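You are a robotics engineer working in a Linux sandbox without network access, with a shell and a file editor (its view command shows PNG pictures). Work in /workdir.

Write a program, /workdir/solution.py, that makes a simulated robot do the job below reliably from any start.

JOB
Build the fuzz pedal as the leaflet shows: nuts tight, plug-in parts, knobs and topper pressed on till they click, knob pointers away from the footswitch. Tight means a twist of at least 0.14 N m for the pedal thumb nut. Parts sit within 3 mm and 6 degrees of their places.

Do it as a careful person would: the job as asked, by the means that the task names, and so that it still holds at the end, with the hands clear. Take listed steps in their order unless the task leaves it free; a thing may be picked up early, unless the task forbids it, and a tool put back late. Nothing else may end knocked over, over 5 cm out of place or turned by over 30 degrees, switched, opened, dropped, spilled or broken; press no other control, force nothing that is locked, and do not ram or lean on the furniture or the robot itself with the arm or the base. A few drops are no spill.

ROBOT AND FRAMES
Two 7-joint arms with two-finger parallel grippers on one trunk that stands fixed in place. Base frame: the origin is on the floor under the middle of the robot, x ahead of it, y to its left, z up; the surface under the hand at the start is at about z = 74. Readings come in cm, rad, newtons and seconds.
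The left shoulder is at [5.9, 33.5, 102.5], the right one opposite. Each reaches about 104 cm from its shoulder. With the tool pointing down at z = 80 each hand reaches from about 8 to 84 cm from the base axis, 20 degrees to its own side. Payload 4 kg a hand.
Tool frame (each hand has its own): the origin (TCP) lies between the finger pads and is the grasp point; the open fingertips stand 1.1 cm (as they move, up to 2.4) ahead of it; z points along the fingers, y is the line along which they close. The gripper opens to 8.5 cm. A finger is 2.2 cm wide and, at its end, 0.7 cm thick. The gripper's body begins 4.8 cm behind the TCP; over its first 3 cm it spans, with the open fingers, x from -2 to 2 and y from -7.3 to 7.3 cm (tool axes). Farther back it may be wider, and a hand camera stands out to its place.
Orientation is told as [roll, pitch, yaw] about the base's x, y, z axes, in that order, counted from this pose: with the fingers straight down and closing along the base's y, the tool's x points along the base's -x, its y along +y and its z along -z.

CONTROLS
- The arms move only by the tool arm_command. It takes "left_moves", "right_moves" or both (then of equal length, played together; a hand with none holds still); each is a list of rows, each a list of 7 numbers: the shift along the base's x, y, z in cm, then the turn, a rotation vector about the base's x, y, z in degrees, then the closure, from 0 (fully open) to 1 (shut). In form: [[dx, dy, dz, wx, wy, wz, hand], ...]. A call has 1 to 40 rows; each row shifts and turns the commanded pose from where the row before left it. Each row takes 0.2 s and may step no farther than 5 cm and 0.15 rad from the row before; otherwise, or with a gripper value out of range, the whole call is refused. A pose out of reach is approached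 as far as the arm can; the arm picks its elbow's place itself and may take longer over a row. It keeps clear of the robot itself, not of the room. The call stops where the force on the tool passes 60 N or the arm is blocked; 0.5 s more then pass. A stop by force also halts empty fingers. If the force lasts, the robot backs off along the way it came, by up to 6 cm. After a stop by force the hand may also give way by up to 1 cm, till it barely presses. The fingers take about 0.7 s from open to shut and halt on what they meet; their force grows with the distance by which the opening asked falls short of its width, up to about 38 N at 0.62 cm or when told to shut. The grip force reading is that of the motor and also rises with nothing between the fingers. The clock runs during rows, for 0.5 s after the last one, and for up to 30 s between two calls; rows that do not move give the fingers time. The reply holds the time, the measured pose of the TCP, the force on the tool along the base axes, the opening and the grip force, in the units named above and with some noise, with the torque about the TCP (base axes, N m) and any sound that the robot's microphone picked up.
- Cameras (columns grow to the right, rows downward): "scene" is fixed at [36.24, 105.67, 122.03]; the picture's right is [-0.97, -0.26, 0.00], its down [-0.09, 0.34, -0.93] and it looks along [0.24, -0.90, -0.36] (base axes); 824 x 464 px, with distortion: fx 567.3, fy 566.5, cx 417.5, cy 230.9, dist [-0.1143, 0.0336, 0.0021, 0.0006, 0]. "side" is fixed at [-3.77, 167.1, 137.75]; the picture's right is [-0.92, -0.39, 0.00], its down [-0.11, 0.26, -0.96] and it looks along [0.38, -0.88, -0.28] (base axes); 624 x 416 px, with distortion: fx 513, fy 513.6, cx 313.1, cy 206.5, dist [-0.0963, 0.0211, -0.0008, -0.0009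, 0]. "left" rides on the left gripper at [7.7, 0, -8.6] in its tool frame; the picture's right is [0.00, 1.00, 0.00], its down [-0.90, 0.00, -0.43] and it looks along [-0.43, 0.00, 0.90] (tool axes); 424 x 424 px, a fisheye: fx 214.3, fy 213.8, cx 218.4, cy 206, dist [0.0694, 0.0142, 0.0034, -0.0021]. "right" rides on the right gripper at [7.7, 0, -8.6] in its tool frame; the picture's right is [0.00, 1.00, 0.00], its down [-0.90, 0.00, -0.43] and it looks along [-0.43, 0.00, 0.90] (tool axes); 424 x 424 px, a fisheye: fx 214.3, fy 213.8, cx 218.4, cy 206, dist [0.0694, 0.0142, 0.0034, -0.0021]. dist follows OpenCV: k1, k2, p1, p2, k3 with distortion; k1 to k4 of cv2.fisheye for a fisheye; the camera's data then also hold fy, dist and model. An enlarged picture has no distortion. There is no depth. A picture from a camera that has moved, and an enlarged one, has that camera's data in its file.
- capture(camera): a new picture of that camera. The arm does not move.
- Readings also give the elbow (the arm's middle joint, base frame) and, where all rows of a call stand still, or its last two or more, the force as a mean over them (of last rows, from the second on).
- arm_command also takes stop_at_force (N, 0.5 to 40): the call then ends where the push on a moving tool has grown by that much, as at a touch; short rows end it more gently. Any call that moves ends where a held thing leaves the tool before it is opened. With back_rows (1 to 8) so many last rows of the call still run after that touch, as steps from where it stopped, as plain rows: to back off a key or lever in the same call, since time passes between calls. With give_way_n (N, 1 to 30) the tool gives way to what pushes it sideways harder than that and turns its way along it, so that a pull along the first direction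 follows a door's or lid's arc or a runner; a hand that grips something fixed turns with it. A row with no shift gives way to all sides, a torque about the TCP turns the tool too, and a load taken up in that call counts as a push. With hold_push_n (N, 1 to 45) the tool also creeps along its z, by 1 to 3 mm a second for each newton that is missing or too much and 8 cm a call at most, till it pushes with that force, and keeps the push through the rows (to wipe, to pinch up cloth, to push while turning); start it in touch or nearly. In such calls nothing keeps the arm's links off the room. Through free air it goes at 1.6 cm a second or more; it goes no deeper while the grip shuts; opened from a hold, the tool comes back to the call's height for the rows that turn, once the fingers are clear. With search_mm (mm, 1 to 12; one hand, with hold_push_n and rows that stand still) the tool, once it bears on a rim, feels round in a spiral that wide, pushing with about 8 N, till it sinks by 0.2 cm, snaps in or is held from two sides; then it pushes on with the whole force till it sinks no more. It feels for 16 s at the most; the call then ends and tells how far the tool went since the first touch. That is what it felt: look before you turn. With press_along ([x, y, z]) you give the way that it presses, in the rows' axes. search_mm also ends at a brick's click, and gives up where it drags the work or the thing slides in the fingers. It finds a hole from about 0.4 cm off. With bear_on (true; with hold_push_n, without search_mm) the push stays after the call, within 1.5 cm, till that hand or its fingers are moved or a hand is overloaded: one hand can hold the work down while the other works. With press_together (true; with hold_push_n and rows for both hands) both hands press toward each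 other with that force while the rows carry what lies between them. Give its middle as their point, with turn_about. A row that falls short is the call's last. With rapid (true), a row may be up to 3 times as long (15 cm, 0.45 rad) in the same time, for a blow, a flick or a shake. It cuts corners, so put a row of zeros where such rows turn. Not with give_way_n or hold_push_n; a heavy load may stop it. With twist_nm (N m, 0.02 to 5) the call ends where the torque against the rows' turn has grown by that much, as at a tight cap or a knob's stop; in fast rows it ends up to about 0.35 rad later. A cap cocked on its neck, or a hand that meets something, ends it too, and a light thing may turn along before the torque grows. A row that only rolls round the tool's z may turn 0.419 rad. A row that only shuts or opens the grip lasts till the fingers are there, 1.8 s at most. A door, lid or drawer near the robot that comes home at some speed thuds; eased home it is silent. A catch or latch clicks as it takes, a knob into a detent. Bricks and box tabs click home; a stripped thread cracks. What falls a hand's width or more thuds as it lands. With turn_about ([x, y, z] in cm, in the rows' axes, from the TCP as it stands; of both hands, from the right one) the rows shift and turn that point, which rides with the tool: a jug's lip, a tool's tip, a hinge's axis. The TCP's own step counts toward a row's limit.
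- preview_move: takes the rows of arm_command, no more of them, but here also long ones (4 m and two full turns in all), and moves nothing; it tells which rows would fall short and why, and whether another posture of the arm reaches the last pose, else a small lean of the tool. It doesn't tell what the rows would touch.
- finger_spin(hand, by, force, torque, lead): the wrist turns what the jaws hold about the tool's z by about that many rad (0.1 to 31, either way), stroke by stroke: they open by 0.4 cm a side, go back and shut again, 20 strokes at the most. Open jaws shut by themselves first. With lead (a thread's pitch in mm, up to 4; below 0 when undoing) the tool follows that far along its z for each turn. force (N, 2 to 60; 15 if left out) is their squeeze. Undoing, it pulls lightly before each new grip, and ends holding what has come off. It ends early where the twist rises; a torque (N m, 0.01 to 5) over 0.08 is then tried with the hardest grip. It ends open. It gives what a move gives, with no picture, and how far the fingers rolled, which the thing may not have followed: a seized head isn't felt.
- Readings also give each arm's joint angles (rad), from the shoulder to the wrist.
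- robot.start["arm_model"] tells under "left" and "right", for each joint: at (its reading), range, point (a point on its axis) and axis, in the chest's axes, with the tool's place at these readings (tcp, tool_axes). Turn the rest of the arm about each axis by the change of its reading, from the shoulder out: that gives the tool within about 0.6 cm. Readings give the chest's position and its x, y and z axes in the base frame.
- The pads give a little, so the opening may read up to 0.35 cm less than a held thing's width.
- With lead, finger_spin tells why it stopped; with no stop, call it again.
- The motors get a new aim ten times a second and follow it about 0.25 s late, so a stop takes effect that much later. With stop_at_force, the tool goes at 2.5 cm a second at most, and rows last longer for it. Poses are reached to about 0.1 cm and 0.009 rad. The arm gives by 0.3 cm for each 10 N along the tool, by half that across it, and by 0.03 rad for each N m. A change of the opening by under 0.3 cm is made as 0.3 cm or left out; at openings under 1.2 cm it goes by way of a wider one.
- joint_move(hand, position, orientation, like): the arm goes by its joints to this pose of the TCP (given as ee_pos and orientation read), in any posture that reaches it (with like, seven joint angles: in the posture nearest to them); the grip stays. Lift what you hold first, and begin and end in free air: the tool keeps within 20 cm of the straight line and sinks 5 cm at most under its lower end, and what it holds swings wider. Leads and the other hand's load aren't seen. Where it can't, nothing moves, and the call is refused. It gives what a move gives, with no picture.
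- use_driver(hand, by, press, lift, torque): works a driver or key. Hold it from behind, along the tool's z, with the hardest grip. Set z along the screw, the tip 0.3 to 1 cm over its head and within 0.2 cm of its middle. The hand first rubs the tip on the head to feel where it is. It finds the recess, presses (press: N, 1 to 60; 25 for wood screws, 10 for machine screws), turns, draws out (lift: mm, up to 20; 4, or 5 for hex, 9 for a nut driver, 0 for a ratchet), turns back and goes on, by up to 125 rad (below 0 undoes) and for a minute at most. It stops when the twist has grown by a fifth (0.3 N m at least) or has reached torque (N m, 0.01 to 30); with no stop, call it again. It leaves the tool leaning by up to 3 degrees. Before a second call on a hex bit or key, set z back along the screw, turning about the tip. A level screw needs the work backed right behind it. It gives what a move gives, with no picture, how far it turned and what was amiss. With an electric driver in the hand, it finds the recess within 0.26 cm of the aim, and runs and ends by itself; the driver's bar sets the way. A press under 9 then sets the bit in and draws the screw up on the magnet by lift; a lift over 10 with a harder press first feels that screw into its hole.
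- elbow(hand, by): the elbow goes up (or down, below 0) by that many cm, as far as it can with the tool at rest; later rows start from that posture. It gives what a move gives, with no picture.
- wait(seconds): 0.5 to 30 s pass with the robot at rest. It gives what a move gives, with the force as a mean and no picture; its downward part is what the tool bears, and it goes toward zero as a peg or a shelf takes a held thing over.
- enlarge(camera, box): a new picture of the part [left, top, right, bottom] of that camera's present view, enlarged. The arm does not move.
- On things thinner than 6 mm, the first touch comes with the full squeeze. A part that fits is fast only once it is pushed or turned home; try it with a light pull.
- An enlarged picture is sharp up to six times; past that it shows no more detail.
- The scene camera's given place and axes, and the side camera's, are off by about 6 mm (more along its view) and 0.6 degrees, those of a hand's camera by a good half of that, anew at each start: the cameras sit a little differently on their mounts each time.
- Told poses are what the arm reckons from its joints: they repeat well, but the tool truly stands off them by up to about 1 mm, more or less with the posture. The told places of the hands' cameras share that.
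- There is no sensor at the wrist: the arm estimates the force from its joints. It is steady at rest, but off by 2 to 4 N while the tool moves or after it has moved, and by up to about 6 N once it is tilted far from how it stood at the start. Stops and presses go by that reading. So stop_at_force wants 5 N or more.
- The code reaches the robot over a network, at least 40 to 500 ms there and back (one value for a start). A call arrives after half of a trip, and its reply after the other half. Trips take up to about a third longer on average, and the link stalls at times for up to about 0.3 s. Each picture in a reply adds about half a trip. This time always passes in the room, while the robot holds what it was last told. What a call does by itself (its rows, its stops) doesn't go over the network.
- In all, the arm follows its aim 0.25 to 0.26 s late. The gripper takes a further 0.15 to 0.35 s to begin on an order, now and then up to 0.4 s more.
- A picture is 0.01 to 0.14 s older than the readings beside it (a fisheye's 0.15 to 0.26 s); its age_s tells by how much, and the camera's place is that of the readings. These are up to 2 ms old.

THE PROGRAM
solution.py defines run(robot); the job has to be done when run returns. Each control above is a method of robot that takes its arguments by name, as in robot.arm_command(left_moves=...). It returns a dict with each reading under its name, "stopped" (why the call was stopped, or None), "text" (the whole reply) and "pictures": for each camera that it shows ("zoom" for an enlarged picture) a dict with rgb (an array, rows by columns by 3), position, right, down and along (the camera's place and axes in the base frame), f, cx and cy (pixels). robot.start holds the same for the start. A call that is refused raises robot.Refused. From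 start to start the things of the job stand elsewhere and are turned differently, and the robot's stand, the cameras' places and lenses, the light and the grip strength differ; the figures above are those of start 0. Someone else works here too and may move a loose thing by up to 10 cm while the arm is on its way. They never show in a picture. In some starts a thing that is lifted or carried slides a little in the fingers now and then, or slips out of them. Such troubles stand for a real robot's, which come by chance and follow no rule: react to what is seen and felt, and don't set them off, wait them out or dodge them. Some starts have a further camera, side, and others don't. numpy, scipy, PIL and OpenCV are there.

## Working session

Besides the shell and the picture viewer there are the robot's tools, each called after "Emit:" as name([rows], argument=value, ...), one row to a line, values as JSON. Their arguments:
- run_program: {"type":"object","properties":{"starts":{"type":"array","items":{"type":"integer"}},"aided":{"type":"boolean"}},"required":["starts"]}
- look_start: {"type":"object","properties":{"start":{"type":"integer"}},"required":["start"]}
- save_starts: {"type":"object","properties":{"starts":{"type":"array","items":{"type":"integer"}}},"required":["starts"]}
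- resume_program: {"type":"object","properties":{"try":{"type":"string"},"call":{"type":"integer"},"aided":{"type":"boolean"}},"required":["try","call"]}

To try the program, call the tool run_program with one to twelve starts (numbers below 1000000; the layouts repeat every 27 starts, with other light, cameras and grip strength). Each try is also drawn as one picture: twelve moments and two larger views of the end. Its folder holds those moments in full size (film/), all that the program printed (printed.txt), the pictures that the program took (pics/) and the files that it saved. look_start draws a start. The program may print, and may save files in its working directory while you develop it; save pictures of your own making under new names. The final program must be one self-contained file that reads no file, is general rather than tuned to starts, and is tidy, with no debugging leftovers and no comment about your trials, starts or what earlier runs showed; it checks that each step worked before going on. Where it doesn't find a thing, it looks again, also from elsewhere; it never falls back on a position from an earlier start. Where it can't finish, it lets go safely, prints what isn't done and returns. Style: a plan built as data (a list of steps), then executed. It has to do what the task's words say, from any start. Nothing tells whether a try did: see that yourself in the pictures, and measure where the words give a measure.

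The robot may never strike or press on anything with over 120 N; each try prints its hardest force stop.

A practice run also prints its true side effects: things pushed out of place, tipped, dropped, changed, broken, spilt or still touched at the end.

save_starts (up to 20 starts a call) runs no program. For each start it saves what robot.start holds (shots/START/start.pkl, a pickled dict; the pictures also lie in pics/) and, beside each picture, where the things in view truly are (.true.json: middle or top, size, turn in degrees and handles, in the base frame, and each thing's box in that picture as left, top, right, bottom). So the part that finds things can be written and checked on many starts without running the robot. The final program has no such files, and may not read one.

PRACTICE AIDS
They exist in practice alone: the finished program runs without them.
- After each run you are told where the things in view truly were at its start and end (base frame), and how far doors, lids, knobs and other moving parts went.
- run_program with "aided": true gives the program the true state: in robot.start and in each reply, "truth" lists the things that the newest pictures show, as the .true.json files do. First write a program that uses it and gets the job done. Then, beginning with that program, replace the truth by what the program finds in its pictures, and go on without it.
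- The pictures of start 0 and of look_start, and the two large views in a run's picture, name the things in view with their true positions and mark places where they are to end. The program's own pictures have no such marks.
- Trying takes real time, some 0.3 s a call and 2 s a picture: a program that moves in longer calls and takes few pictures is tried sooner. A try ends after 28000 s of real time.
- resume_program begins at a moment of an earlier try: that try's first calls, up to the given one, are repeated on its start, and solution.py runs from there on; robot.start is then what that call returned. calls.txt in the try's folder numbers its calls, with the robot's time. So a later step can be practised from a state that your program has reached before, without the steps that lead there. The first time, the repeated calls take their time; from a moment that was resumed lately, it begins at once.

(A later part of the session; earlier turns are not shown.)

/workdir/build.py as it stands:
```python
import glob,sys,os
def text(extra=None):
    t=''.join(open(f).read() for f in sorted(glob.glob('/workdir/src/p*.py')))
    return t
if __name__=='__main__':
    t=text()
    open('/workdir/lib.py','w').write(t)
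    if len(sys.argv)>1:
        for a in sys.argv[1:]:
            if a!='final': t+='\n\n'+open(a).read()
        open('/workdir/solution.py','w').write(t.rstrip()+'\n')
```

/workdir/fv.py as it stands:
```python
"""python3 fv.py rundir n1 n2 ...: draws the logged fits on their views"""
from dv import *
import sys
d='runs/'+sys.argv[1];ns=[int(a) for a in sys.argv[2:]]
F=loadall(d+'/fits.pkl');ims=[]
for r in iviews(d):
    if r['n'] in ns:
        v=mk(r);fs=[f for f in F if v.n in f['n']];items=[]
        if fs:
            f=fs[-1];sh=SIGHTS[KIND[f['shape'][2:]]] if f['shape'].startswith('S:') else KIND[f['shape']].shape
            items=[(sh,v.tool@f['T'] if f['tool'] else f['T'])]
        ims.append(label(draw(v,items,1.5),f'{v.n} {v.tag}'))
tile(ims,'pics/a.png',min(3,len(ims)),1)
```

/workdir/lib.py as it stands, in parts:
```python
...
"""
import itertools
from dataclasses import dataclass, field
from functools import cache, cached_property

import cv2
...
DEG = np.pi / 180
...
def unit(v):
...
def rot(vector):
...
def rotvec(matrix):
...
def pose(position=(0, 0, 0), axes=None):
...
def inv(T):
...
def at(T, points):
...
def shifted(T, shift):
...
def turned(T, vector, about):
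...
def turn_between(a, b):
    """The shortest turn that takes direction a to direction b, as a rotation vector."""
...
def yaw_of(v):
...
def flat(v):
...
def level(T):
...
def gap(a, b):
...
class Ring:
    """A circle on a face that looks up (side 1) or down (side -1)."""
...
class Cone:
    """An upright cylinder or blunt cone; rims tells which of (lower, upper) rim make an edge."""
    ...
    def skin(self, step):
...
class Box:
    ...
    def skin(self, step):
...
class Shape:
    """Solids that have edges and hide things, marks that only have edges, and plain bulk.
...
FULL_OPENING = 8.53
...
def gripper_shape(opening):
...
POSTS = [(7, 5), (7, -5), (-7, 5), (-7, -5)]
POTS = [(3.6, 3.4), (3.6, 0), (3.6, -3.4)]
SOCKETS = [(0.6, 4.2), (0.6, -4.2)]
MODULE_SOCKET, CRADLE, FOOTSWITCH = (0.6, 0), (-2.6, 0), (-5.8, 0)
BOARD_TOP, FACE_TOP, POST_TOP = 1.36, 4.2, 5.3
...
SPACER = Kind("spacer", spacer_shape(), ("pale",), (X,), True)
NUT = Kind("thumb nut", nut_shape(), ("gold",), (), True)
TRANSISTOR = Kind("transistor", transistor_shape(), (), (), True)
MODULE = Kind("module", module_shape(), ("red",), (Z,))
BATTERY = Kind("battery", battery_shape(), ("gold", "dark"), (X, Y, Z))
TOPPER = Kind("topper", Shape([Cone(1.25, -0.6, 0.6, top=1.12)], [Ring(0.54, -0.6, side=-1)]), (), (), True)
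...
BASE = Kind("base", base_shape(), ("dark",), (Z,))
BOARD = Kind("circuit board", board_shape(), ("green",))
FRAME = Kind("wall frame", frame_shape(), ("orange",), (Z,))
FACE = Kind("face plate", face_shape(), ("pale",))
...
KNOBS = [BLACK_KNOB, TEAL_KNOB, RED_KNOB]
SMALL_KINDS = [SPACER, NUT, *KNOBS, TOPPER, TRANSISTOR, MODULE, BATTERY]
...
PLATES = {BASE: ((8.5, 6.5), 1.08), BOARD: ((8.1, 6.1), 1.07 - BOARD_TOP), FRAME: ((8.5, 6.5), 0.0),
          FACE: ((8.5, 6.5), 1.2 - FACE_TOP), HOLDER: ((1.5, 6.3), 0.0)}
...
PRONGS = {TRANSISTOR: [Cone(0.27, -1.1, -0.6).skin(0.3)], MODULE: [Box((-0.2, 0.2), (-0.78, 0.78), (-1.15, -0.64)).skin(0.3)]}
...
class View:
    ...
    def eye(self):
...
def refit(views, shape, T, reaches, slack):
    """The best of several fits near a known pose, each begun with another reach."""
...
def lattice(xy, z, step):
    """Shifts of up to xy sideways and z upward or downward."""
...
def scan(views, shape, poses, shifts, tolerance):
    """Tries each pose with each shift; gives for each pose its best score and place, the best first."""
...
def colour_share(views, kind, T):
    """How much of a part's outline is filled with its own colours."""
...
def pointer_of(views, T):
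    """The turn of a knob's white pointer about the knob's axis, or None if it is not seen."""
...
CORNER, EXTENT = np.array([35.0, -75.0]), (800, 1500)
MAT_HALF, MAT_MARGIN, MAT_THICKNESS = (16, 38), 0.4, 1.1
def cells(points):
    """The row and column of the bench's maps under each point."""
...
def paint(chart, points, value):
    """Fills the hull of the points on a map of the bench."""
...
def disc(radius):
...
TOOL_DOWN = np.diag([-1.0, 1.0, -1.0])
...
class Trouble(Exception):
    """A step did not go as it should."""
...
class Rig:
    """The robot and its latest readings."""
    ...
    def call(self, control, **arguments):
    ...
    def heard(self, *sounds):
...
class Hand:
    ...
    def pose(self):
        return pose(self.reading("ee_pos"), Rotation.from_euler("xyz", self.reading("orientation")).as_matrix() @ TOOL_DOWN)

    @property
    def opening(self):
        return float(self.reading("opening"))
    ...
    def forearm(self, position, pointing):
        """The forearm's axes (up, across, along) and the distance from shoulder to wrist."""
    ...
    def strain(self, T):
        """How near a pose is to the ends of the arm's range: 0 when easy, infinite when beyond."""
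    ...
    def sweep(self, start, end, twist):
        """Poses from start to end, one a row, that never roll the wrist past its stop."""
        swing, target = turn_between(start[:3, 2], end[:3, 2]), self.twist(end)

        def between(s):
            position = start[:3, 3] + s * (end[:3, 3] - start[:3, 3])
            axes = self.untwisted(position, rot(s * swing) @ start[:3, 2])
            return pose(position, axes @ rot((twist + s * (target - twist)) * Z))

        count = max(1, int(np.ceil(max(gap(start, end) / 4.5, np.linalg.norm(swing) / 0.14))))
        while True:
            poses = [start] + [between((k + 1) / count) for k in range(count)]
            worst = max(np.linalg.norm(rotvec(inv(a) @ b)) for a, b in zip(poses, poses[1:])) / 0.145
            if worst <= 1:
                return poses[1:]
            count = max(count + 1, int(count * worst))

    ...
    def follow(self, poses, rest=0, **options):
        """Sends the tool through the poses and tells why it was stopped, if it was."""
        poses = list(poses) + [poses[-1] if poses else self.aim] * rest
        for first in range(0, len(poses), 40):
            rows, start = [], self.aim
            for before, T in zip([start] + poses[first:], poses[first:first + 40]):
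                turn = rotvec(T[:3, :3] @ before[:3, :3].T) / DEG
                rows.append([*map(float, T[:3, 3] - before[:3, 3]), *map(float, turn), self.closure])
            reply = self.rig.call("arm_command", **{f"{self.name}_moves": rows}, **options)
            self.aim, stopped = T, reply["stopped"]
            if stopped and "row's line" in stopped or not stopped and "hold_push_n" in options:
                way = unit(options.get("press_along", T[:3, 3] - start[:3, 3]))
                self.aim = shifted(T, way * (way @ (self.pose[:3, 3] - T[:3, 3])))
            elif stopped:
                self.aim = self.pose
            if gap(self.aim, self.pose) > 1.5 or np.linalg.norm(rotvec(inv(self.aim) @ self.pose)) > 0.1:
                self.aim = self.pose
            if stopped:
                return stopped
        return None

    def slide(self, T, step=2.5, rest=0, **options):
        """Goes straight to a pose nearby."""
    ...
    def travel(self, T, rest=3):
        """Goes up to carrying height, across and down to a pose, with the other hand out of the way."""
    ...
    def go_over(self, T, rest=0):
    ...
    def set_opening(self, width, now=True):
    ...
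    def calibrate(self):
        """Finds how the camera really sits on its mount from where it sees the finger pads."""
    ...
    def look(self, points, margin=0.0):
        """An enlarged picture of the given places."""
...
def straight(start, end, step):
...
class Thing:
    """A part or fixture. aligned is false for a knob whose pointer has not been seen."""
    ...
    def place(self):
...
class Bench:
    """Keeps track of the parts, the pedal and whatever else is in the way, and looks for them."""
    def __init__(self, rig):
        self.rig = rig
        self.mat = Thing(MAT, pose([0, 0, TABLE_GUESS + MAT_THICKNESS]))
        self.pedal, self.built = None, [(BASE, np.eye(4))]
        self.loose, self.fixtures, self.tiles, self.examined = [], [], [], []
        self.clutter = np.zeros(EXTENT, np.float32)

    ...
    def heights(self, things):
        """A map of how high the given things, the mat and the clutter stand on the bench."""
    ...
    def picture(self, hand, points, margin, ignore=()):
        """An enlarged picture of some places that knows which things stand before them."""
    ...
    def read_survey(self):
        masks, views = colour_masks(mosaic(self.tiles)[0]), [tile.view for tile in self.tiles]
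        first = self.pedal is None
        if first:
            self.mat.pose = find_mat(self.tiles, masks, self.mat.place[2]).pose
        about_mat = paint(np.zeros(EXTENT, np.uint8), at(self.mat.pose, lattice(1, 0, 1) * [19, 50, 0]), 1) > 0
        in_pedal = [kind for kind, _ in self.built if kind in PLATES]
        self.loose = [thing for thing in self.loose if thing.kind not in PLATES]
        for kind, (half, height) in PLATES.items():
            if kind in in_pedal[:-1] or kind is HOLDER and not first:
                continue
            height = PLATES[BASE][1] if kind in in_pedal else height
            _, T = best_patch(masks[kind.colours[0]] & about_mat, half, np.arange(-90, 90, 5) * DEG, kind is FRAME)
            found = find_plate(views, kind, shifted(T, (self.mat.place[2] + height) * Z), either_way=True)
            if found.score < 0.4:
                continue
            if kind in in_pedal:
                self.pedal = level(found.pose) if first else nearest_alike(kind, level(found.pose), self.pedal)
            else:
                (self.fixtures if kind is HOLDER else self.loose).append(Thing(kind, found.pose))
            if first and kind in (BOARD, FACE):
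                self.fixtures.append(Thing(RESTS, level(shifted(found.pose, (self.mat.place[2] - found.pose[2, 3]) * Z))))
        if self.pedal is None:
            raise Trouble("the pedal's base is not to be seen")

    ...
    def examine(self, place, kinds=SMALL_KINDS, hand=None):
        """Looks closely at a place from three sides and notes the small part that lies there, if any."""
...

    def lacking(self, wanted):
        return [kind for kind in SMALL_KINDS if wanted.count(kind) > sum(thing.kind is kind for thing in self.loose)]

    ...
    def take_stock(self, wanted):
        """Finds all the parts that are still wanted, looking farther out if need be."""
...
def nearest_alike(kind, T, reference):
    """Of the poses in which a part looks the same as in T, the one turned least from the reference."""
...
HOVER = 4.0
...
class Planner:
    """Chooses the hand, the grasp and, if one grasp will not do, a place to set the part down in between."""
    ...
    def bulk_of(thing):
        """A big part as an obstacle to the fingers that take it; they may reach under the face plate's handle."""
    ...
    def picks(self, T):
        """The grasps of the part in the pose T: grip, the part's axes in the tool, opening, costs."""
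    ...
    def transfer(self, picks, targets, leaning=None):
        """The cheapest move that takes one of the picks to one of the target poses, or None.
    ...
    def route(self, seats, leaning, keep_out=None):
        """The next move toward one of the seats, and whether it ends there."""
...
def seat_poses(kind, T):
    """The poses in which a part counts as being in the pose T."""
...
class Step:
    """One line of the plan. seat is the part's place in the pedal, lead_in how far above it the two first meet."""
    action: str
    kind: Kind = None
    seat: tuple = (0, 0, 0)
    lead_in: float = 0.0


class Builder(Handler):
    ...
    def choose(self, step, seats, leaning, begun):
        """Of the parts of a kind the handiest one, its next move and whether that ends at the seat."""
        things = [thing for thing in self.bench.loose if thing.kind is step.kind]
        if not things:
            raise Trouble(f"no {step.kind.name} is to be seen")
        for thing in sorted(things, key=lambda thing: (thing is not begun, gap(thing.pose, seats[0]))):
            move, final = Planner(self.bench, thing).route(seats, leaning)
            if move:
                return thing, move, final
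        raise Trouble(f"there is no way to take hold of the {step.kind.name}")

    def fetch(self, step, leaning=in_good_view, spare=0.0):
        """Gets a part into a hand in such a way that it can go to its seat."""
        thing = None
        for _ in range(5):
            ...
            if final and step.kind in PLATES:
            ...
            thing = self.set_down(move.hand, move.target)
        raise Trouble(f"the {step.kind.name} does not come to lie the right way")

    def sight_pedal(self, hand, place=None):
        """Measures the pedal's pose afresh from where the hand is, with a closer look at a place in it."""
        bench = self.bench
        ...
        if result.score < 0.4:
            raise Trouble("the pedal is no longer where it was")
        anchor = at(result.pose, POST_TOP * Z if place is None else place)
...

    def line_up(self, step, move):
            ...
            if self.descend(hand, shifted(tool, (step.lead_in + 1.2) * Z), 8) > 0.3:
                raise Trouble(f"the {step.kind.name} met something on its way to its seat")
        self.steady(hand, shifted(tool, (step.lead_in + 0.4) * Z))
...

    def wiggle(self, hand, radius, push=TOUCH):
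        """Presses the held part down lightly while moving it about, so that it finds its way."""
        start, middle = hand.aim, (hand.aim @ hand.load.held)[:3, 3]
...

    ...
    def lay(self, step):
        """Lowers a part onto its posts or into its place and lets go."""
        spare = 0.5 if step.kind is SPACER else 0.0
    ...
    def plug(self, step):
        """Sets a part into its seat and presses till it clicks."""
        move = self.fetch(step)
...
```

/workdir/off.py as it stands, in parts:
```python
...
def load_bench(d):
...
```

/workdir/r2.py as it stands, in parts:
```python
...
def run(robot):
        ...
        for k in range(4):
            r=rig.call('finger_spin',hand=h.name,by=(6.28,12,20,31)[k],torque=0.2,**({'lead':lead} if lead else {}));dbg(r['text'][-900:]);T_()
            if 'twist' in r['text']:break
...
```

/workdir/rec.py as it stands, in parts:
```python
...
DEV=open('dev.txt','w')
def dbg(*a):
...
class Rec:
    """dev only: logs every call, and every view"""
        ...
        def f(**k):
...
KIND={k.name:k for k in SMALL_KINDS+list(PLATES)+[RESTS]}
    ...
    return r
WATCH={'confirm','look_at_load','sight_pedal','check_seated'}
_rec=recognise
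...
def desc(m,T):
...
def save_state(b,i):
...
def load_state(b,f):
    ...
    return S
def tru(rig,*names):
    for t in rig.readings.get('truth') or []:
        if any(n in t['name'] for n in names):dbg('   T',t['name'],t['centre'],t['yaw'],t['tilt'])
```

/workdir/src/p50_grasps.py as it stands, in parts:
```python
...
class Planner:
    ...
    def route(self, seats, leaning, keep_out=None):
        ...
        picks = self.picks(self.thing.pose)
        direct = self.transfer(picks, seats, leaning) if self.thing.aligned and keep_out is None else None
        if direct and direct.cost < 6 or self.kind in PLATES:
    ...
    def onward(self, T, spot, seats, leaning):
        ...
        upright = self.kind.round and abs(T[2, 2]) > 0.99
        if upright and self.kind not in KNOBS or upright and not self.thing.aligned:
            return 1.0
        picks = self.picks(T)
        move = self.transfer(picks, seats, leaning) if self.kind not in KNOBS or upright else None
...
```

View /workdir/pics/a.png

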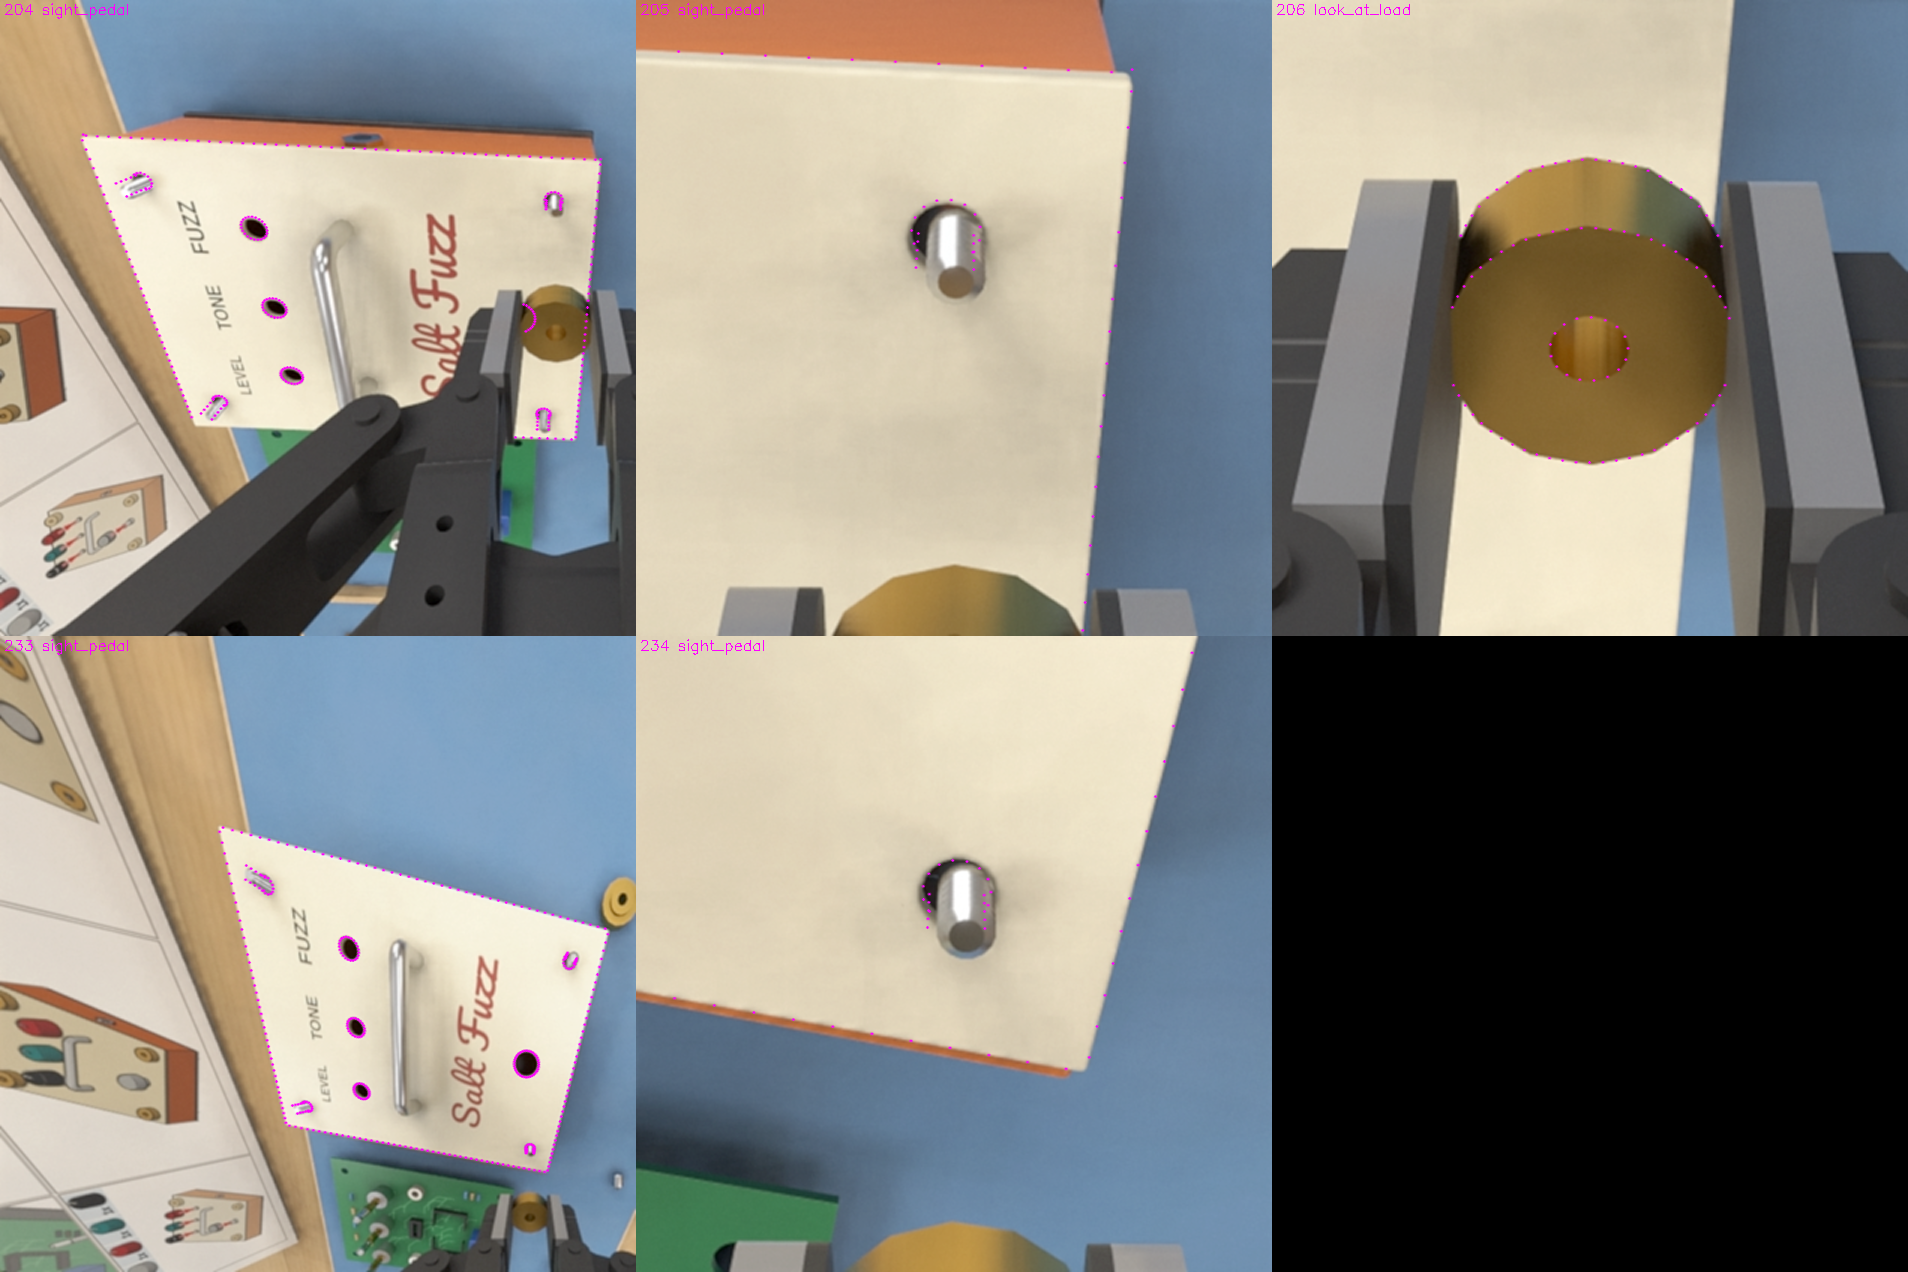

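```bash
cd /workdir
python3 - <<'EOF'
p='/workdir/src/p30_hands.py';s=open(p).read()
s=s.replace('''            if gap(self.aim, self.pose) > 1.5 or np.linalg.norm(rotvec(inv(self.aim) @ self.pose)) > 0.1:
                self.aim = self.pose
''','''            still = rest > 1 and not options and first + 40 >= len(poses)
            if gap(self.aim, self.pose) > (0.35 if still else 1.5) or swivel(self.aim, self.pose) > (0.025 if still else 0.1):
                self.aim = self.pose
''')
s=s.replace("worst = max(np.linalg.norm(rotvec(inv(a) @ b)) for a, b in zip(poses, poses[1:])) / 0.145","worst = max(swivel(a, b) for a, b in zip(poses, poses[1:])) / 0.145")
s=s.replace("@ TOOL_DOWN\n\n\n","@ TOOL_DOWN\n") if s.endswith("@ TOOL_DOWN\n\n\n") else s
open(p,'w').write(s.rstrip()+'\n')
p='/workdir/src/p00_head.py';s=open(p).read()
s=s.rstrip()+'''


def swivel(a, b):
    return float(np.linalg.norm(rotvec(inv(a) @ b)))
'''
open(p,'w').write(s)
p='/workdir/src/p40_bench.py';s=open(p).read()
s=s.replace('''    def lacking(self, wanted):
        return [kind for kind in SMALL_KINDS if wanted''','''    def lacking(self, wanted, kinds=SMALL_KINDS):
        return [kind for kind in kinds if wanted''')
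open(p,'w').write(s)
EOF
cat > src/p60_handler.py <<'EOF'


# ---------------------------------------------------------------------------- handling parts

TOUCH = 6.0
DOWNWARD = [0, 0, -1]


@dataclass
class Load:
    """A part between the fingers: held is its pose in the tool's frame, origin where it was taken from."""
    kind: Kind
    grip: Grip
    held: np.ndarray
    origin: np.ndarray


def way_in(tool):
    """The direction from which the fingers come to a pose: upward, but square to the jaws."""
    jaw = tool[:3, 1]
    return unit(Z - jaw[2] * jaw)


def centred(held, grip):
    """A part's pose in the tool once the pads have squared it up between them."""
    jaw = held[:3, :3] @ grip.jaw
    held = turned(held, turn_between(jaw, np.sign(jaw[1]) * Y), at(held, grip.middle))
    return shifted(held, -at(held, grip.middle)[1] * Y)


def pinches(hand, grip):
    return grip.width - min(0.45, 0.6 * grip.width) < hand.opening < grip.width + 0.25


class Handler:
    """Picks parts up and sets them down."""

    def __init__(self, rig):
        self.rig, self.bench = rig, Bench(rig)
        self.last_seen = None

    def descend(self, hand, T, force=TOUCH):
        """Goes gently to a pose below and tells how far short of it the tool ends."""
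        hand.slide(T, 0.5, stop_at_force=force)
        return float(hand.pose[2, 3] - T[2, 3])

    def steady(self, hand, T, within=0.05, tries=3):
        """Comes down to a pose nearby, and does so again, allowing for the miss, till it is met well."""
        aim = T
        for _ in range(tries):
            hand.follow(straight(hand.aim, shifted(aim, 0.8 * Z), 1.5) + [shifted(aim, z * Z) for z in (0.8, 0.4, 0)], rest=2)
            miss = T[:3, 3] - hand.pose[:3, 3]
            if np.linalg.norm(flat(miss)) < within and abs(miss[2]) < 0.2:
                break
            aim = shifted(pose(hand.aim[:3, 3], T[:3, :3]), 0.8 * miss)

    def confirm(self, hand, thing):
        """Checks from above that a part still lies where it was, and touches up its pose."""
        shape, big = thing.kind.shape, thing.kind in PLATES
        view = self.bench.picture(hand, at(thing.pose, shape.skin) if big else thing.place, 1.0 + shape.radius * (not big), [thing])
        slack = (1, 1, 0.5, 0.05, 0.05, 0.1) if big else (0.3, 0.3, 0.01, 0.005, 0.005, 0.1)
        result = refit([view], shape, thing.pose, (0.25, 0.5, 0.8) if big else (0.15, 0.35), slack)
        if result.points > 15:
            if result.score < 0.38 or colour_share([view], thing.kind, result.pose) < 0.15 * (not big):
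                raise Trouble(f"the {thing.kind.name} is no longer where it was")
            thing.pose = nearest_alike(thing.kind, result.pose, thing.pose)

    def hover(self, T, move):
        """Brings the opened hand over a part in the pose T."""
        tool = T @ inv(move.held)
        move.hand.set_opening(move.opening, now=False)
        move.hand.travel(shifted(tool, HOVER * way_in(tool)))

    def take_hold(self, thing, move):
        hand, tool = move.hand, thing.pose @ inv(move.held)
        self.steady(hand, shifted(tool, 2.2 * way_in(tool)), 0.09, 2)
        if self.descend(hand, shifted(hand.aim, -2.2 * way_in(tool))) > 0.3:
            raise Trouble(f"the fingers met something on their way to the {thing.kind.name}")
        hand.set_opening(0)
        if not pinches(hand, move.grip):
            raise Trouble(f"the fingers did not get the {thing.kind.name}")

    def pick_up(self, thing, move):
        hand = move.hand
        self.hover(thing.pose, move)
        self.bench.loose.remove(thing)
        self.last_seen = thing.place
        self.confirm(hand, thing)
        self.take_hold(thing, move)
        hand.load = Load(thing.kind, move.grip, centred(inv(hand.pose) @ thing.pose, move.grip), thing.pose)
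        stopped = hand.slide(shifted(hand.aim, 2.5 * Z), 0.9)
        if stopped or not pinches(hand, move.grip):
            raise Trouble(f"the {thing.kind.name} did not come up: {stopped}")

    def look_at_load(self, hand):
        """Finds out from a picture how the part really sits between the fingers."""
        load = hand.load
        shape = load.kind.shape
        view = hand.look(at(hand.pose @ load.held, shape.skin), 0.7)
        view.camera, view.screens = hand.mount, [(gripper_shape(hand.opening), np.eye(4))]
        slack = (1, 1, 1, 0.1, 0.1, 0.1) if hand.burdened else (0.2, 0.05, 0.2, 0.02, 0.1, 0.02)
        result = refit([view], shape, load.held, (0.25, 0.5, 0.8) if hand.burdened else (0.12, 0.25), slack)
        if result.score < 0.55:
            turns = np.arange(-30, 31, 3) * DEG / (3 if hand.burdened else 1)
            poses = [turned(load.held, a * Y, at(load.held, load.grip.middle)) for a in turns]
            start = scan([view], shape, poses, lattice(0.8, 0, 0.06)[:, [0, 2, 1]], 0.08)[0][1]
            result = max(result, refit([view], shape, start, (0.1, 0.3), slack), key=lambda each: each.score)
        if result.score < 0.35:
            raise Trouble(f"the {load.kind.name} is not to be seen between the fingers")
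        load.held = nearest_alike(load.kind, result.pose, load.held)
        turn = pointer_of([view], load.held) if load.kind in KNOBS else None
        if turn is not None:
            load.held = load.held @ pose(axes=rot(turn * Z))

    def let_go(self, hand):
        """Opens the fingers a little and lifts them clear."""
        hand.set_opening(min(max(hand.opening + 0.75, 1.25), FULL_OPENING))
        hand.load = None
        hand.slide(shifted(hand.aim, 2.5 * way_in(hand.aim)), 0.9)

    def set_down(self, hand, T):
        """Lays the held part down in the pose T and looks how it has come to rest."""
        kind = hand.load.kind
        hand.travel(shifted(T @ inv(hand.load.held), HOVER * Z))
        with suppress(Trouble):
            self.look_at_load(hand)
        tool = nearest_alike(kind, T, hand.pose @ hand.load.held) @ inv(hand.load.held)
        hand.slide(shifted(tool, 1.5 * Z))
        self.descend(hand, shifted(tool, -0.2 * Z))
        self.let_go(hand)
        self.last_seen = T[:3, 3]
        thing = Thing(kind, T) if kind in PLATES else self.bench.examine(T[:3, 3], [kind], hand)
        if thing is None:
            raise Trouble(f"the {kind.name} did not stay where it was set down")
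        if kind in PLATES:
            self.bench.loose.append(thing)
        return thing

    def free_hands(self):
        """After a trouble: puts back what is still held, and lifts the hands."""
        for hand in self.rig.hands:
            with suppress(Trouble):
                if hand.load and pinches(hand, hand.load.grip):
                    self.set_down(hand, shifted(hand.load.origin, 0.15 * Z))
            if hand.load:
                self.last_seen = (hand.pose @ hand.load.held)[:3, 3]
            if hand.load or hand.closure > 0.9:
                self.let_go(hand)

    def restock(self, wanted):
        """Looks for the parts that are wanted but not known, first where the last one was seen."""
        bench = self.bench
        if bench.lacking(wanted) and self.last_seen is not None:
            with suppress(OutOfReach):
                bench.examine(self.last_seen, bench.lacking(wanted))
        if bench.astray or bench.lacking(wanted, [*SMALL_KINDS, *PLATES]):
            bench.take_stock(wanted)
EOF
cat > src/p70_builder.py <<'EOF'


# ---------------------------------------------------------------------------- building the pedal

NUT_PITCH_MM, NUT_TORQUE = 0.8, 0.2
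EASY_STRETCH = 71.3
OUTLINE = lattice(1, 0, 1) * [8.5, 6.75, 0]

# What shows the pedal's pose, by the last big part put on, and the tips that stand through the face plate.
SIGHTS = {kind: Shape(marks=kind.shape.drawn + posts, bulk=kind.shape.solid + posts, step=0.12)
          for kind, posts in ((BASE, []), (BOARD, BASE.shape.drawn[1:]), (FACE, []))}
TIPS = {kind: Shape([Cone(radius, FACE_TOP + 0.3, top - bevel, rims=(False, True))], [Ring(radius - bevel, top)], step=0.03)
        for kinds, radius, top, bevel in (([NUT], 0.215, POST_TOP, 0.085), (KNOBS, 0.3, 5.61, 0.1), ([TOPPER], 0.5, 5.88, 0.12))
        for kind in kinds}


@dataclass
class Step:
    """One line of the plan. seat is the part's place in the pedal, lead_in how far above it the two first meet."""
    action: str
    kind: Kind = None
    seat: tuple = (0, 0, 0)
    lead_in: float = 0.0

    def __str__(self):
        return f"{self.action} the {self.kind.name}" if self.kind else self.action.replace("_", " ")


class Builder(Handler):
    """Carries out the steps of a plan."""

    def __init__(self, rig):
        super().__init__(rig)
        self.pedal_home = None

    def seat_of(self, step):
        return self.bench.pedal @ pose(step.seat)

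    # Getting a part to its seat.

    def choose(self, step, seats, leaning, begun):
        """Of the parts of a kind the handiest one, its next move and whether that ends at the seat."""
        things = [thing for thing in self.bench.loose if thing.kind is step.kind]
        for thing in sorted(things, key=lambda thing: (thing is not begun, gap(thing.pose, self.bench.pedal))):
            move, final = Planner(self.bench, thing).route(seats, leaning)
            if move:
                return thing, move, final
        raise Trouble(f"there is no way to take hold of the {step.kind.name}" if things else f"no {step.kind.name} is to be seen")

    def fetch(self, step, leaning=in_good_view, spare=0.0):
        """Gets a part into a hand in such a way that it can go to its seat."""
        thing = None
        for _ in range(5):
            seats = seat_poses(step.kind, shifted(self.seat_of(step), spare * Z))
            thing, move, final = self.choose(step, seats, leaning, thing)
            if final and step.kind in PLATES:
                self.hover(shifted(move.target, (step.lead_in - 2) * Z), move)
                self.sight_pedal(move.hand)
            self.pick_up(thing, move)
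            if final:
                return move
            thing = self.set_down(move.hand, move.target)
        raise Trouble(f"the {step.kind.name} does not come to lie the right way")

    def sight_pedal(self, hand, place=None):
        """Measures the pedal's pose afresh from where the hand is, with a closer look at a place in it."""
        bench = self.bench
        host = [kind for kind, _ in bench.built if kind in SIGHTS][-1]
        views = [bench.picture(hand, at(bench.pedal, host.shape.skin), 0.8, [host, BASE])]
        if place is not None:
            views.append(bench.picture(hand, at(bench.pedal, place), 2.2, [host, BASE]))
        result = refit(views, SIGHTS[host], bench.pedal, (0.2, 0.4, 0.7), (0.5, 0.5, 0.1, 0.004, 0.004, 0.1))
        if result.score < 0.4:
            bench.astray = True
            raise Trouble("the pedal is no longer where it was")
        anchor = at(result.pose, POST_TOP * Z if place is None else place)
        bench.pedal = turned(result.pose, turn_between(result.pose[:3, 2], Z), anchor)
        return views[-1]

    def sight_seat(self, hand, step, over):
        """The seat's pose, as seen with the part held just beside it."""
        back = -unit(flat(over[:3, 0]))
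        mouth = np.add(step.seat, (step.lead_in + step.kind.shape.skin[:, 2].min()) * Z)
        hand.travel(shifted(over, 2.2 * back))
        views = [self.sight_pedal(hand, mouth)]
        if step.kind in TIPS:
            aside = max((back * 7, np.cross(Z, back) * 5, np.cross(back, Z) * 5), key=lambda way: -hand.strain(shifted(over, way)))
            hand.slide(shifted(over, aside), rest=3)
            views.append(self.bench.picture(hand, at(self.bench.pedal, mouth), 1.5, [FACE, BASE, BOARD]))
            views[0].screens = [screen for screen in views[0].screens if screen[0] is not BOARD.shape]
            foot = self.bench.pedal @ pose([*step.seat[:2], 0])
            result = refit(views, TIPS[step.kind], foot, (0.08, 0.15, 0.25), (0.15, 0.15, 0.2, 1e-4, 1e-4, 1e-4))
            if result.score > 0.4:
                return shifted(self.seat_of(step), result.pose[:3, 3] - foot[:3, 3])
        return self.seat_of(step)

    def line_up(self, step, move):
        """Brings the held part just over its seat; gives the tool's pose with the part seated."""
        hand, load = move.hand, move.hand.load
        planned = nearest_alike(step.kind, self.seat_of(step), move.target)
        top = max(at(thing.pose, thing.kind.shape.skin)[:, 2].max() for thing in self.bench.in_pedal)
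        rise = top + 1.0 - at(planned, np.concatenate([step.kind.shape.skin] + PRONGS.get(step.kind, [])))[:, 2].min()
        over = shifted(planned @ inv(load.held), rise * Z)
        if hand.burdened:
            hand.travel(over)
        seat = self.seat_of(step) if hand.burdened else self.sight_seat(hand, step, over)
        self.look_at_load(hand)
        tool = nearest_alike(step.kind, seat, hand.pose @ load.held) @ inv(load.held)
        hand.slide(shifted(tool, rise * Z))
        if rise > step.lead_in + 2 and self.descend(hand, shifted(tool, (step.lead_in + 1.2) * Z), 8) > 0.4:
            raise Trouble(f"the {step.kind.name} met something on its way to its seat")
        self.steady(hand, shifted(tool, (step.lead_in + 0.4) * Z))
        return tool

    def wiggle(self, hand, radius, push=TOUCH):
        """Presses the held part down lightly while moving it about, so that it finds its way."""
        start, middle = hand.aim, (hand.aim @ hand.load.held)[:3, 3]
        poses = []
        for k in range(1, 17):
            swing = min(1, k / 3, (16 - k) / 3)
            T = turned(start, swing * 0.4 * DEG * np.sin(0.53 * k) * Z, middle)
            poses.append(shifted(T, swing * radius * np.array([np.sin(1.31 * k), np.sin(0.83 * k), 0])))
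        hand.follow(poses, hold_push_n=push, press_along=DOWNWARD)

    def work_in(self, hand, tool, enough, radii=(0.1, 0.15, 0.15, 0.2, 0.25, 0.2)):
        """Lowers the held part; tells whether the tool got within enough of the given pose."""
        for radius in radii:
            self.descend(hand, shifted(hand.aim, (tool[2, 3] - hand.aim[2, 3]) * Z))
            if hand.pose[2, 3] - tool[2, 3] > enough:
                self.wiggle(hand, radius)
            if not pinches(hand, hand.load.grip):
                raise Trouble(f"the {hand.load.kind.name} has left the fingers")
            if hand.pose[2, 3] - tool[2, 3] <= enough:
                return True
        return False

    def check_seated(self, hand, step):
        """Looks whether the part that was let go sits in its seat, and notes it as built in."""
        bench, shape, seat = self.bench, step.kind.shape, self.seat_of(step)
        hand.slide(shifted(hand.aim, 2.5 * Z), rest=3)
        view = bench.picture(hand, at(seat, shape.skin), 1.0, [BASE, BOARD] if step.kind in PLATES else [])
        result = refit([view], shape, seat, (0.15, 0.35), (0.3, 0.3, 0.1, 0.01, 0.01, 0.05))
        self.last_seen = seat[:3, 3]
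        if result.points > 20 and (result.score < 0.3 or gap(result.pose, seat) > 0.5):
            raise Trouble(f"the {step.kind.name} does not sit in its seat")
        bench.built.append((step.kind, pose(step.seat)))

    # The actions of the plan.

    def get_ready(self, _step):
        for hand in self.rig.hands:
            hand.calibrate()

    def lay(self, step):
        """Lowers a part onto its posts or into its place and lets go."""
        spare = 0.5 if step.kind is SPACER else 0.0
        move = self.fetch(step, spare=spare)
        tool = self.line_up(step, move)
        if not self.work_in(move.hand, shifted(tool, spare * Z), 0.4):
            raise Trouble(f"the {step.kind.name} does not go into its seat")
        if not spare:
            self.work_in(move.hand, shifted(tool, -0.1 * Z), 0.2, (0.1, 0.15))
        self.let_go(move.hand)
        self.check_seated(move.hand, step)

    def press(self, step):
        """Sets a part into its seat and presses till it clicks."""
        move = self.fetch(step)
        hand = move.hand
        tool = self.line_up(step, move)
        self.rig.sounds = ""
        self.work_in(hand, tool, step.lead_in - 0.25, (0.1, 0.15))
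        for push in (15, 25, 35, 45):
            if not self.rig.heard("snap", "click"):
                hand.follow([], 6, hold_push_n=push, press_along=DOWNWARD)
        if not self.rig.heard("snap", "click"):
            raise Trouble(f"the {step.kind.name} does not click home")
        self.let_go(hand)
        self.check_seated(hand, step)

    def screw(self, step):
        """Sets a nut on its post and spins it down till it is tight."""
        if self.stretch(self.seat_of(step)[:3, 3]) > EASY_STRETCH + 0.7:
            self.pedal_home = self.bench.pedal if self.pedal_home is None else self.pedal_home
            self.slide_pedal(self.berth(step))
        move = self.fetch(step, straight_down)
        hand = move.hand
        tool = self.line_up(step, move)
        if not self.work_in(hand, tool, step.lead_in - 0.22):
            raise Trouble("the nut does not go onto its post")
        hand.load, self.last_seen = None, self.seat_of(step)[:3, 3]
        for _ in range(4):
            text = self.rig.call("finger_spin", hand=hand.name, by=25, lead=NUT_PITCH_MM, torque=NUT_TORQUE)["text"]
            if "stopped" in text:
                break
        hand.aim = hand.pose
        short = hand.pose[2, 3] - tool[2, 3]
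        self.let_go(hand)
        if "torque asked for" not in text or short > 0.45:
            raise Trouble("the nut did not come tight on the face plate")
        self.check_seated(hand, step)

    def slide_back(self, _step):
        if self.pedal_home is not None:
            self.slide_pedal(self.pedal_home)

    # Bringing the posts within reach of an upright hand.

    def stretch(self, place):
        return min(hand.forearm(place + 5.5 * Z, -Z)[1] for hand in self.rig.hands)

    def track(self, T, margin):
        """The part of the bench that the pedal passes over on its way to the pose T."""
        corners = np.concatenate([at(S, OUTLINE) for S in [self.bench.pedal] + straight(self.bench.pedal, T, 5)])
        return cv2.dilate(paint(np.zeros(EXTENT, np.uint8), corners, 1), disc(margin)) > 0

    def berth(self, step):
        """A place on the mat where an upright hand reaches the step's post, and the other bare ones if it can."""
        bench, ranked = self.bench, []
        bare = [(*xy, step.seat[2]) for xy in POSTS if not any(k is NUT and np.allclose(T[:2, 3], xy) for k, T in bench.built)]
        for dx, dy, yaw in itertools.product(np.arange(-20, 1, 0.5), np.arange(-24, 25, 1.0), np.array([0, -12, 12, -25, 25]) * DEG):
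            T = shifted(turned(bench.pedal, yaw * Z, bench.pedal[:3, 3]), [dx, dy, 0])
            if (abs(at(inv(bench.mat.pose) @ T, OUTLINE)[:, :2]) < MAT_HALF).all():
                beyond = [max(0.0, self.stretch(at(T, seat)) - EASY_STRETCH) for seat in [step.seat] + bare]
                if beyond[0] < 0.6:
                    ranked.append((np.hypot(dx, dy) + 25 * abs(yaw) + sum(min(15 * b, 12) for b in beyond), T))
        fixed = bench.heights(bench.fixtures + [t for t in bench.loose if t.kind in PLATES]) > bench.mat.place[2] + 0.2
        best = (np.inf, None)
        for cost, T in sorted(ranked, key=lambda entry: entry[0]):
            if cost < best[0] and not (self.track(T, 0.35) & fixed).any():
                best = min(best, (cost + 3 * len(self.in_the_way(T)), T), key=lambda entry: entry[0])
        if best[1] is None:
            raise Trouble("there is no room to bring the pedal within reach")
        return best[1]

    def in_the_way(self, T):
        track = self.track(T, 0.6)
        return [thing for thing in self.bench.loose if track[cells(at(thing.pose, thing.kind.shape.skin))].any()]

    def slide_pedal(self, T):
        """Clears the way and slides the pedal over the mat by its handle."""
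        bench = self.bench
        for thing in self.in_the_way(T):
            move, _ = Planner(bench, thing).route([], None, self.track(T, 4.5))
            if move is None:
                raise Trouble(f"the {thing.kind.name} is in the pedal's way")
            self.pick_up(thing, move)
            self.set_down(move.hand, move.target)
        face = Thing(FACE, bench.pedal)
        planner = Planner(bench, face, [t for t in bench.things if t.kind is not FACE] + Planner.bulk_of(face))
        move = planner.transfer(planner.picks(face.pose), [T])
        if move is None:
            raise Trouble("no hand can slide the pedal by its handle")
        hand = move.hand
        self.hover(face.pose, move)
        self.sight_pedal(hand)
        face.pose = bench.pedal
        self.take_hold(face, move)
        held = inv(hand.pose) @ face.pose
        stopped = hand.slide(shifted(T, (face.pose[2, 3] - T[2, 3]) * Z) @ inv(held), 0.5, rest=2, stop_at_force=18)
        bench.pedal = level(shifted(hand.pose @ held, (face.pose[2, 3] - (hand.pose @ held)[2, 3]) * Z))
        self.let_go(hand)
        hand.follow([], 2)
        self.sight_pedal(hand)
        if stopped or np.linalg.norm(flat(bench.pedal[:3, 3] - T[:3, 3])) > 1:
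            raise Trouble("the pedal did not slide all the way")

    # Going through the plan.

    def perform(self, step, wanted):
        """Does a step, beginning it again after a trouble; tells whether it is done."""
        for _ in range(5):
            try:
                self.free_hands()
                if step.kind:
                    self.restock(wanted)
                getattr(self, step.action)(step)
                return True
            except Trouble as trouble:
                print(f"Trying to {step}: {trouble}.")
        return False

    def withdraw(self):
        with suppress(Trouble):
            self.free_hands()
        for hand in sorted(self.rig.hands, key=lambda hand: hand.pose[2, 3]):
            with suppress(Trouble):
                hand.go_over(hand.home)


PLAN = [Step("get_ready"),
        *(Step("lay", SPACER, (*xy, 0.6), POST_TOP) for xy in POSTS),
        Step("lay", BOARD, lead_in=POST_TOP - 1.2),
        Step("press", MODULE, (*MODULE_SOCKET, 2.61), 0.5),
        *(Step("press", TRANSISTOR, (*xy, 2.56), 0.5) for xy in SOCKETS),
        Step("lay", BATTERY, (*CRADLE, 2.21), 0.6),
        Step("lay", FRAME, lead_in=1.4),
        Step("lay", FACE, lead_in=1.9),
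        *(Step("screw", NUT, (*xy, FACE_TOP + 0.6), POST_TOP - FACE_TOP) for xy in POSTS[::-1]),
        Step("slide_back"),
        Step("press", TOPPER, (*FOOTSWITCH, 5.7), 0.8),
        *(Step("press", knob, (*xy, 5.5), 1.0) for knob, xy in zip(KNOBS, POTS))]


def run(robot):
    builder = Builder(Rig(robot))
    for number, step in enumerate(PLAN):
        if not builder.perform(step, [later.kind for later in PLAN[number:]]):
            print("Not done: " + "; ".join(map(str, PLAN[number:])) + ".")
            break
    else:
        print("The pedal is built.")
    builder.withdraw()
EOF
rm src/p60_builder.py
python3 - <<'EOF'
p='/workdir/src/p00_head.py';s=open(p).read()
s=s.replace("import itertools\nfrom dataclasses import dataclass, field\n","import itertools\nfrom contextlib import suppress\nfrom dataclasses import dataclass\n")
open(p,'w').write(s)
p='/workdir/src/p40_bench.py';s=open(p).read()
s=s.replace("self.pedal, self.built = None, [(BASE, np.eye(4))]","self.pedal, self.built, self.astray = None, [(BASE, np.eye(4))], True")
s=s.replace('''                self.pedal = level(found.pose) if first else nearest_alike(kind, level(found.pose), self.pedal)
''','''                self.pedal = level(found.pose) if first else nearest_alike(kind, level(found.pose), self.pedal)
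                self.astray = False
''')
s=s.replace('''        if self.pedal is None:
            raise Trouble("the pedal's base is not to be seen")''','''        if self.astray:
            raise Trouble("the pedal is not to be seen")''')
open(p,'w').write(s)
p='/workdir/rec.py';s=open(p).read()
s=s.replace("WATCH={'confirm','look_at_load','sight_pedal','check_seated'}","WATCH={'confirm','look_at_load','sight_pedal','check_seated','sight_seat'}")
s=s.replace("+['?']","+['T:'+kk.name for kk,sh in TIPS.items() if sh is shape]+['?']")
s+='''
_print=print
def print(*a,**k):
    _print(*a,**k)
    if 'file' not in k:_print('!!',*a,file=DEV,flush=True)
def dev_run(robot,first=0,last=99,state=None,n0=0,cap=5000):
    _pickle.dump(robot.start,open('start.pkl','wb'))
    b=Builder(Rig(Rec(robot,n0,cap)))
    if state:load_state(b,state);b.bench.astray=False
    try:
        for i,step in list(enumerate(PLAN))[first:last]:
            dbg('== step',i,step)
            ok=b.perform(step,[l.kind for l in PLAN[i:]])
            if step.kind:tru(b.rig,'base',step.kind.name.split()[-1])
            save_state(b,i+1)
            if not ok:print('Not done from',i,step);break
        else:print('built')
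        b.withdraw()
    except Enough:print('TIME CAP')
    return b
_tk=Bench.take_stock
def _rtk(self,w):
    _tk(self,w);dbg('STOCK call',self.rig.robot.n,'lacking',[k.name for k in self.lacking(w,[*SMALL_KINDS,*PLATES])])
    save_state(type('B',(),dict(bench=self,rig=self.rig))(),'S%d'%self.rig.robot.n)
Bench.take_stock=_rtk
'''
s=s.replace('''def tru(rig,*names):
    for t in rig.readings.get('truth') or []:
        if any(n in t['name'] for n in names):dbg(''','''def tru(rig,*names):
    for t in rig.readings.get('truth') or []:
        if any(n in t['name'] for n in names) and t['centre'][2]>76.3:dbg(''')
open(p,'w').write(s)
p='/workdir/fv.py';s=open(p).read()
s=s.replace("if f['shape'].startswith('S:') else","if f['shape'].startswith('S:') else TIPS[KIND[f['shape'][2:]]] if f['shape'].startswith('T:') else")
open(p,'w').write(s)
EOF
echo "def run(robot):dev_run(robot)" > full.py; python3 build.py rec.py full.py; python3 -m pyflakes lib.py 2>/dev/null | head
cat > t23.py <<'EOF'
from off import *
for s in (0,1,2,3,4,5,7,8):
    B=load_bench(f'runs/017_start{s}');b=Builder(B.rig);b.bench=B
    B.loose=[t for t in B.loose if t.kind in(NUT,TOPPER,*KNOBS)]
    B.built+=[(BOARD,np.eye(4)),(FRAME,np.eye(4)),(FACE,np.eye(4))]
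    for st in PLAN[12:16]:
        t0=time.time();r=b.stretch(b.seat_of(st)[:3,3]);o=''
        if r>EASY_STRETCH+.7:
            T=b.berth(st);face=Thing(FACE,B.pedal);pl=Planner(B,face,[t for t in B.things if t.kind is not FACE]+Planner.bulk_of(face));m=pl.transfer(pl.picks(face.pose),[T])
            o=f'{B.pedal[:2,3]}->{T[:2,3]} yaw {yaw_of(T[:3,0])/DEG:.0f} way {len(b.in_the_way(T))} {m and desc(m,B.pedal)} {b.stretch(at(T,st.seat)):.1f}';B.pedal=T
        th=min([t for t in B.loose if t.kind is NUT],key=lambda t:gap(t.pose,B.pedal));B.loose.remove(th);B.built.append((NUT,pose(st.seat)))
        if o:print(s,'%.1f'%r,o,'%.0fs'%(time.time()-t0))
EOF
python3 t23.py
```

```text
0 79.5 [72.478 -2.61 ]->[61.978 -0.61 ] yaw -0 way 1 r c0.4 90/5>90/5 (0.00,1.05) 70.6 2s
1 77.1 [ 72.609 -12.595]->[ 63.109 -12.595] yaw -0 way 0 r c0.3 90/0>90/0 (0.00,1.05) 68.0 2s
2 79.5 [72.533 -2.49 ]->[62.033 -0.49 ] yaw -0 way 0 r c0.4 90/5>90/5 (0.00,1.05) 70.7 2s
3 78.2 [72.533 -7.452]->[65.033 -7.452] yaw 0 way 0 r c0.8 90/0>90/0 (0.00,0.45) 71.2 2s
3 74.7 [65.033 -7.452]->[63.033 -3.452] yaw 12 way 0 r c0.5 90/20>102/20 (-0.45,1.05) 71.5 1s
4 81.0 [72.473  2.588]->[61.473  2.588] yaw 0 way 1 l c0.4 -90/5>-90/5 (0.00,1.05) 71.2 2s
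5 79.6 [72.585 -2.587]->[62.085  0.413] yaw -0 way 0 r c0.4 90/10>90/10 (0.00,1.05) 71.2 2s
7 79.5 [72.501 -2.537]->[62.001 -0.537] yaw -0 way 0 r c0.4 90/5>90/5 (0.00,1.05) 70.7 2s
8 78.3 [72.563 -7.475]->[61.563 -2.475] yaw 0 way 0 r c0.3 90/0>90/0 (0.00,1.05) 69.7 2s
```

```bash
cd /workdir && python3 - <<'EOF'
p='/workdir/src/p50_grasps.py';s=open(p).read()
s=s.replace('''        if upright and self.kind not in KNOBS or upright and not self.thing.aligned:
            return 1.0
''','''        if not seats or upright and (self.kind not in KNOBS or not self.thing.aligned):
            return 1.0 if upright else 3.0
''')
s=s.replace("if self.thing.aligned and keep_out is None else None","if self.thing.aligned and seats else None")
open(p,'w').write(s)
EOF
echo "def run(robot):dev_run(robot,cap=3600)" > full.py; python3 build.py rec.py full.py
```

```text
(no output)
```

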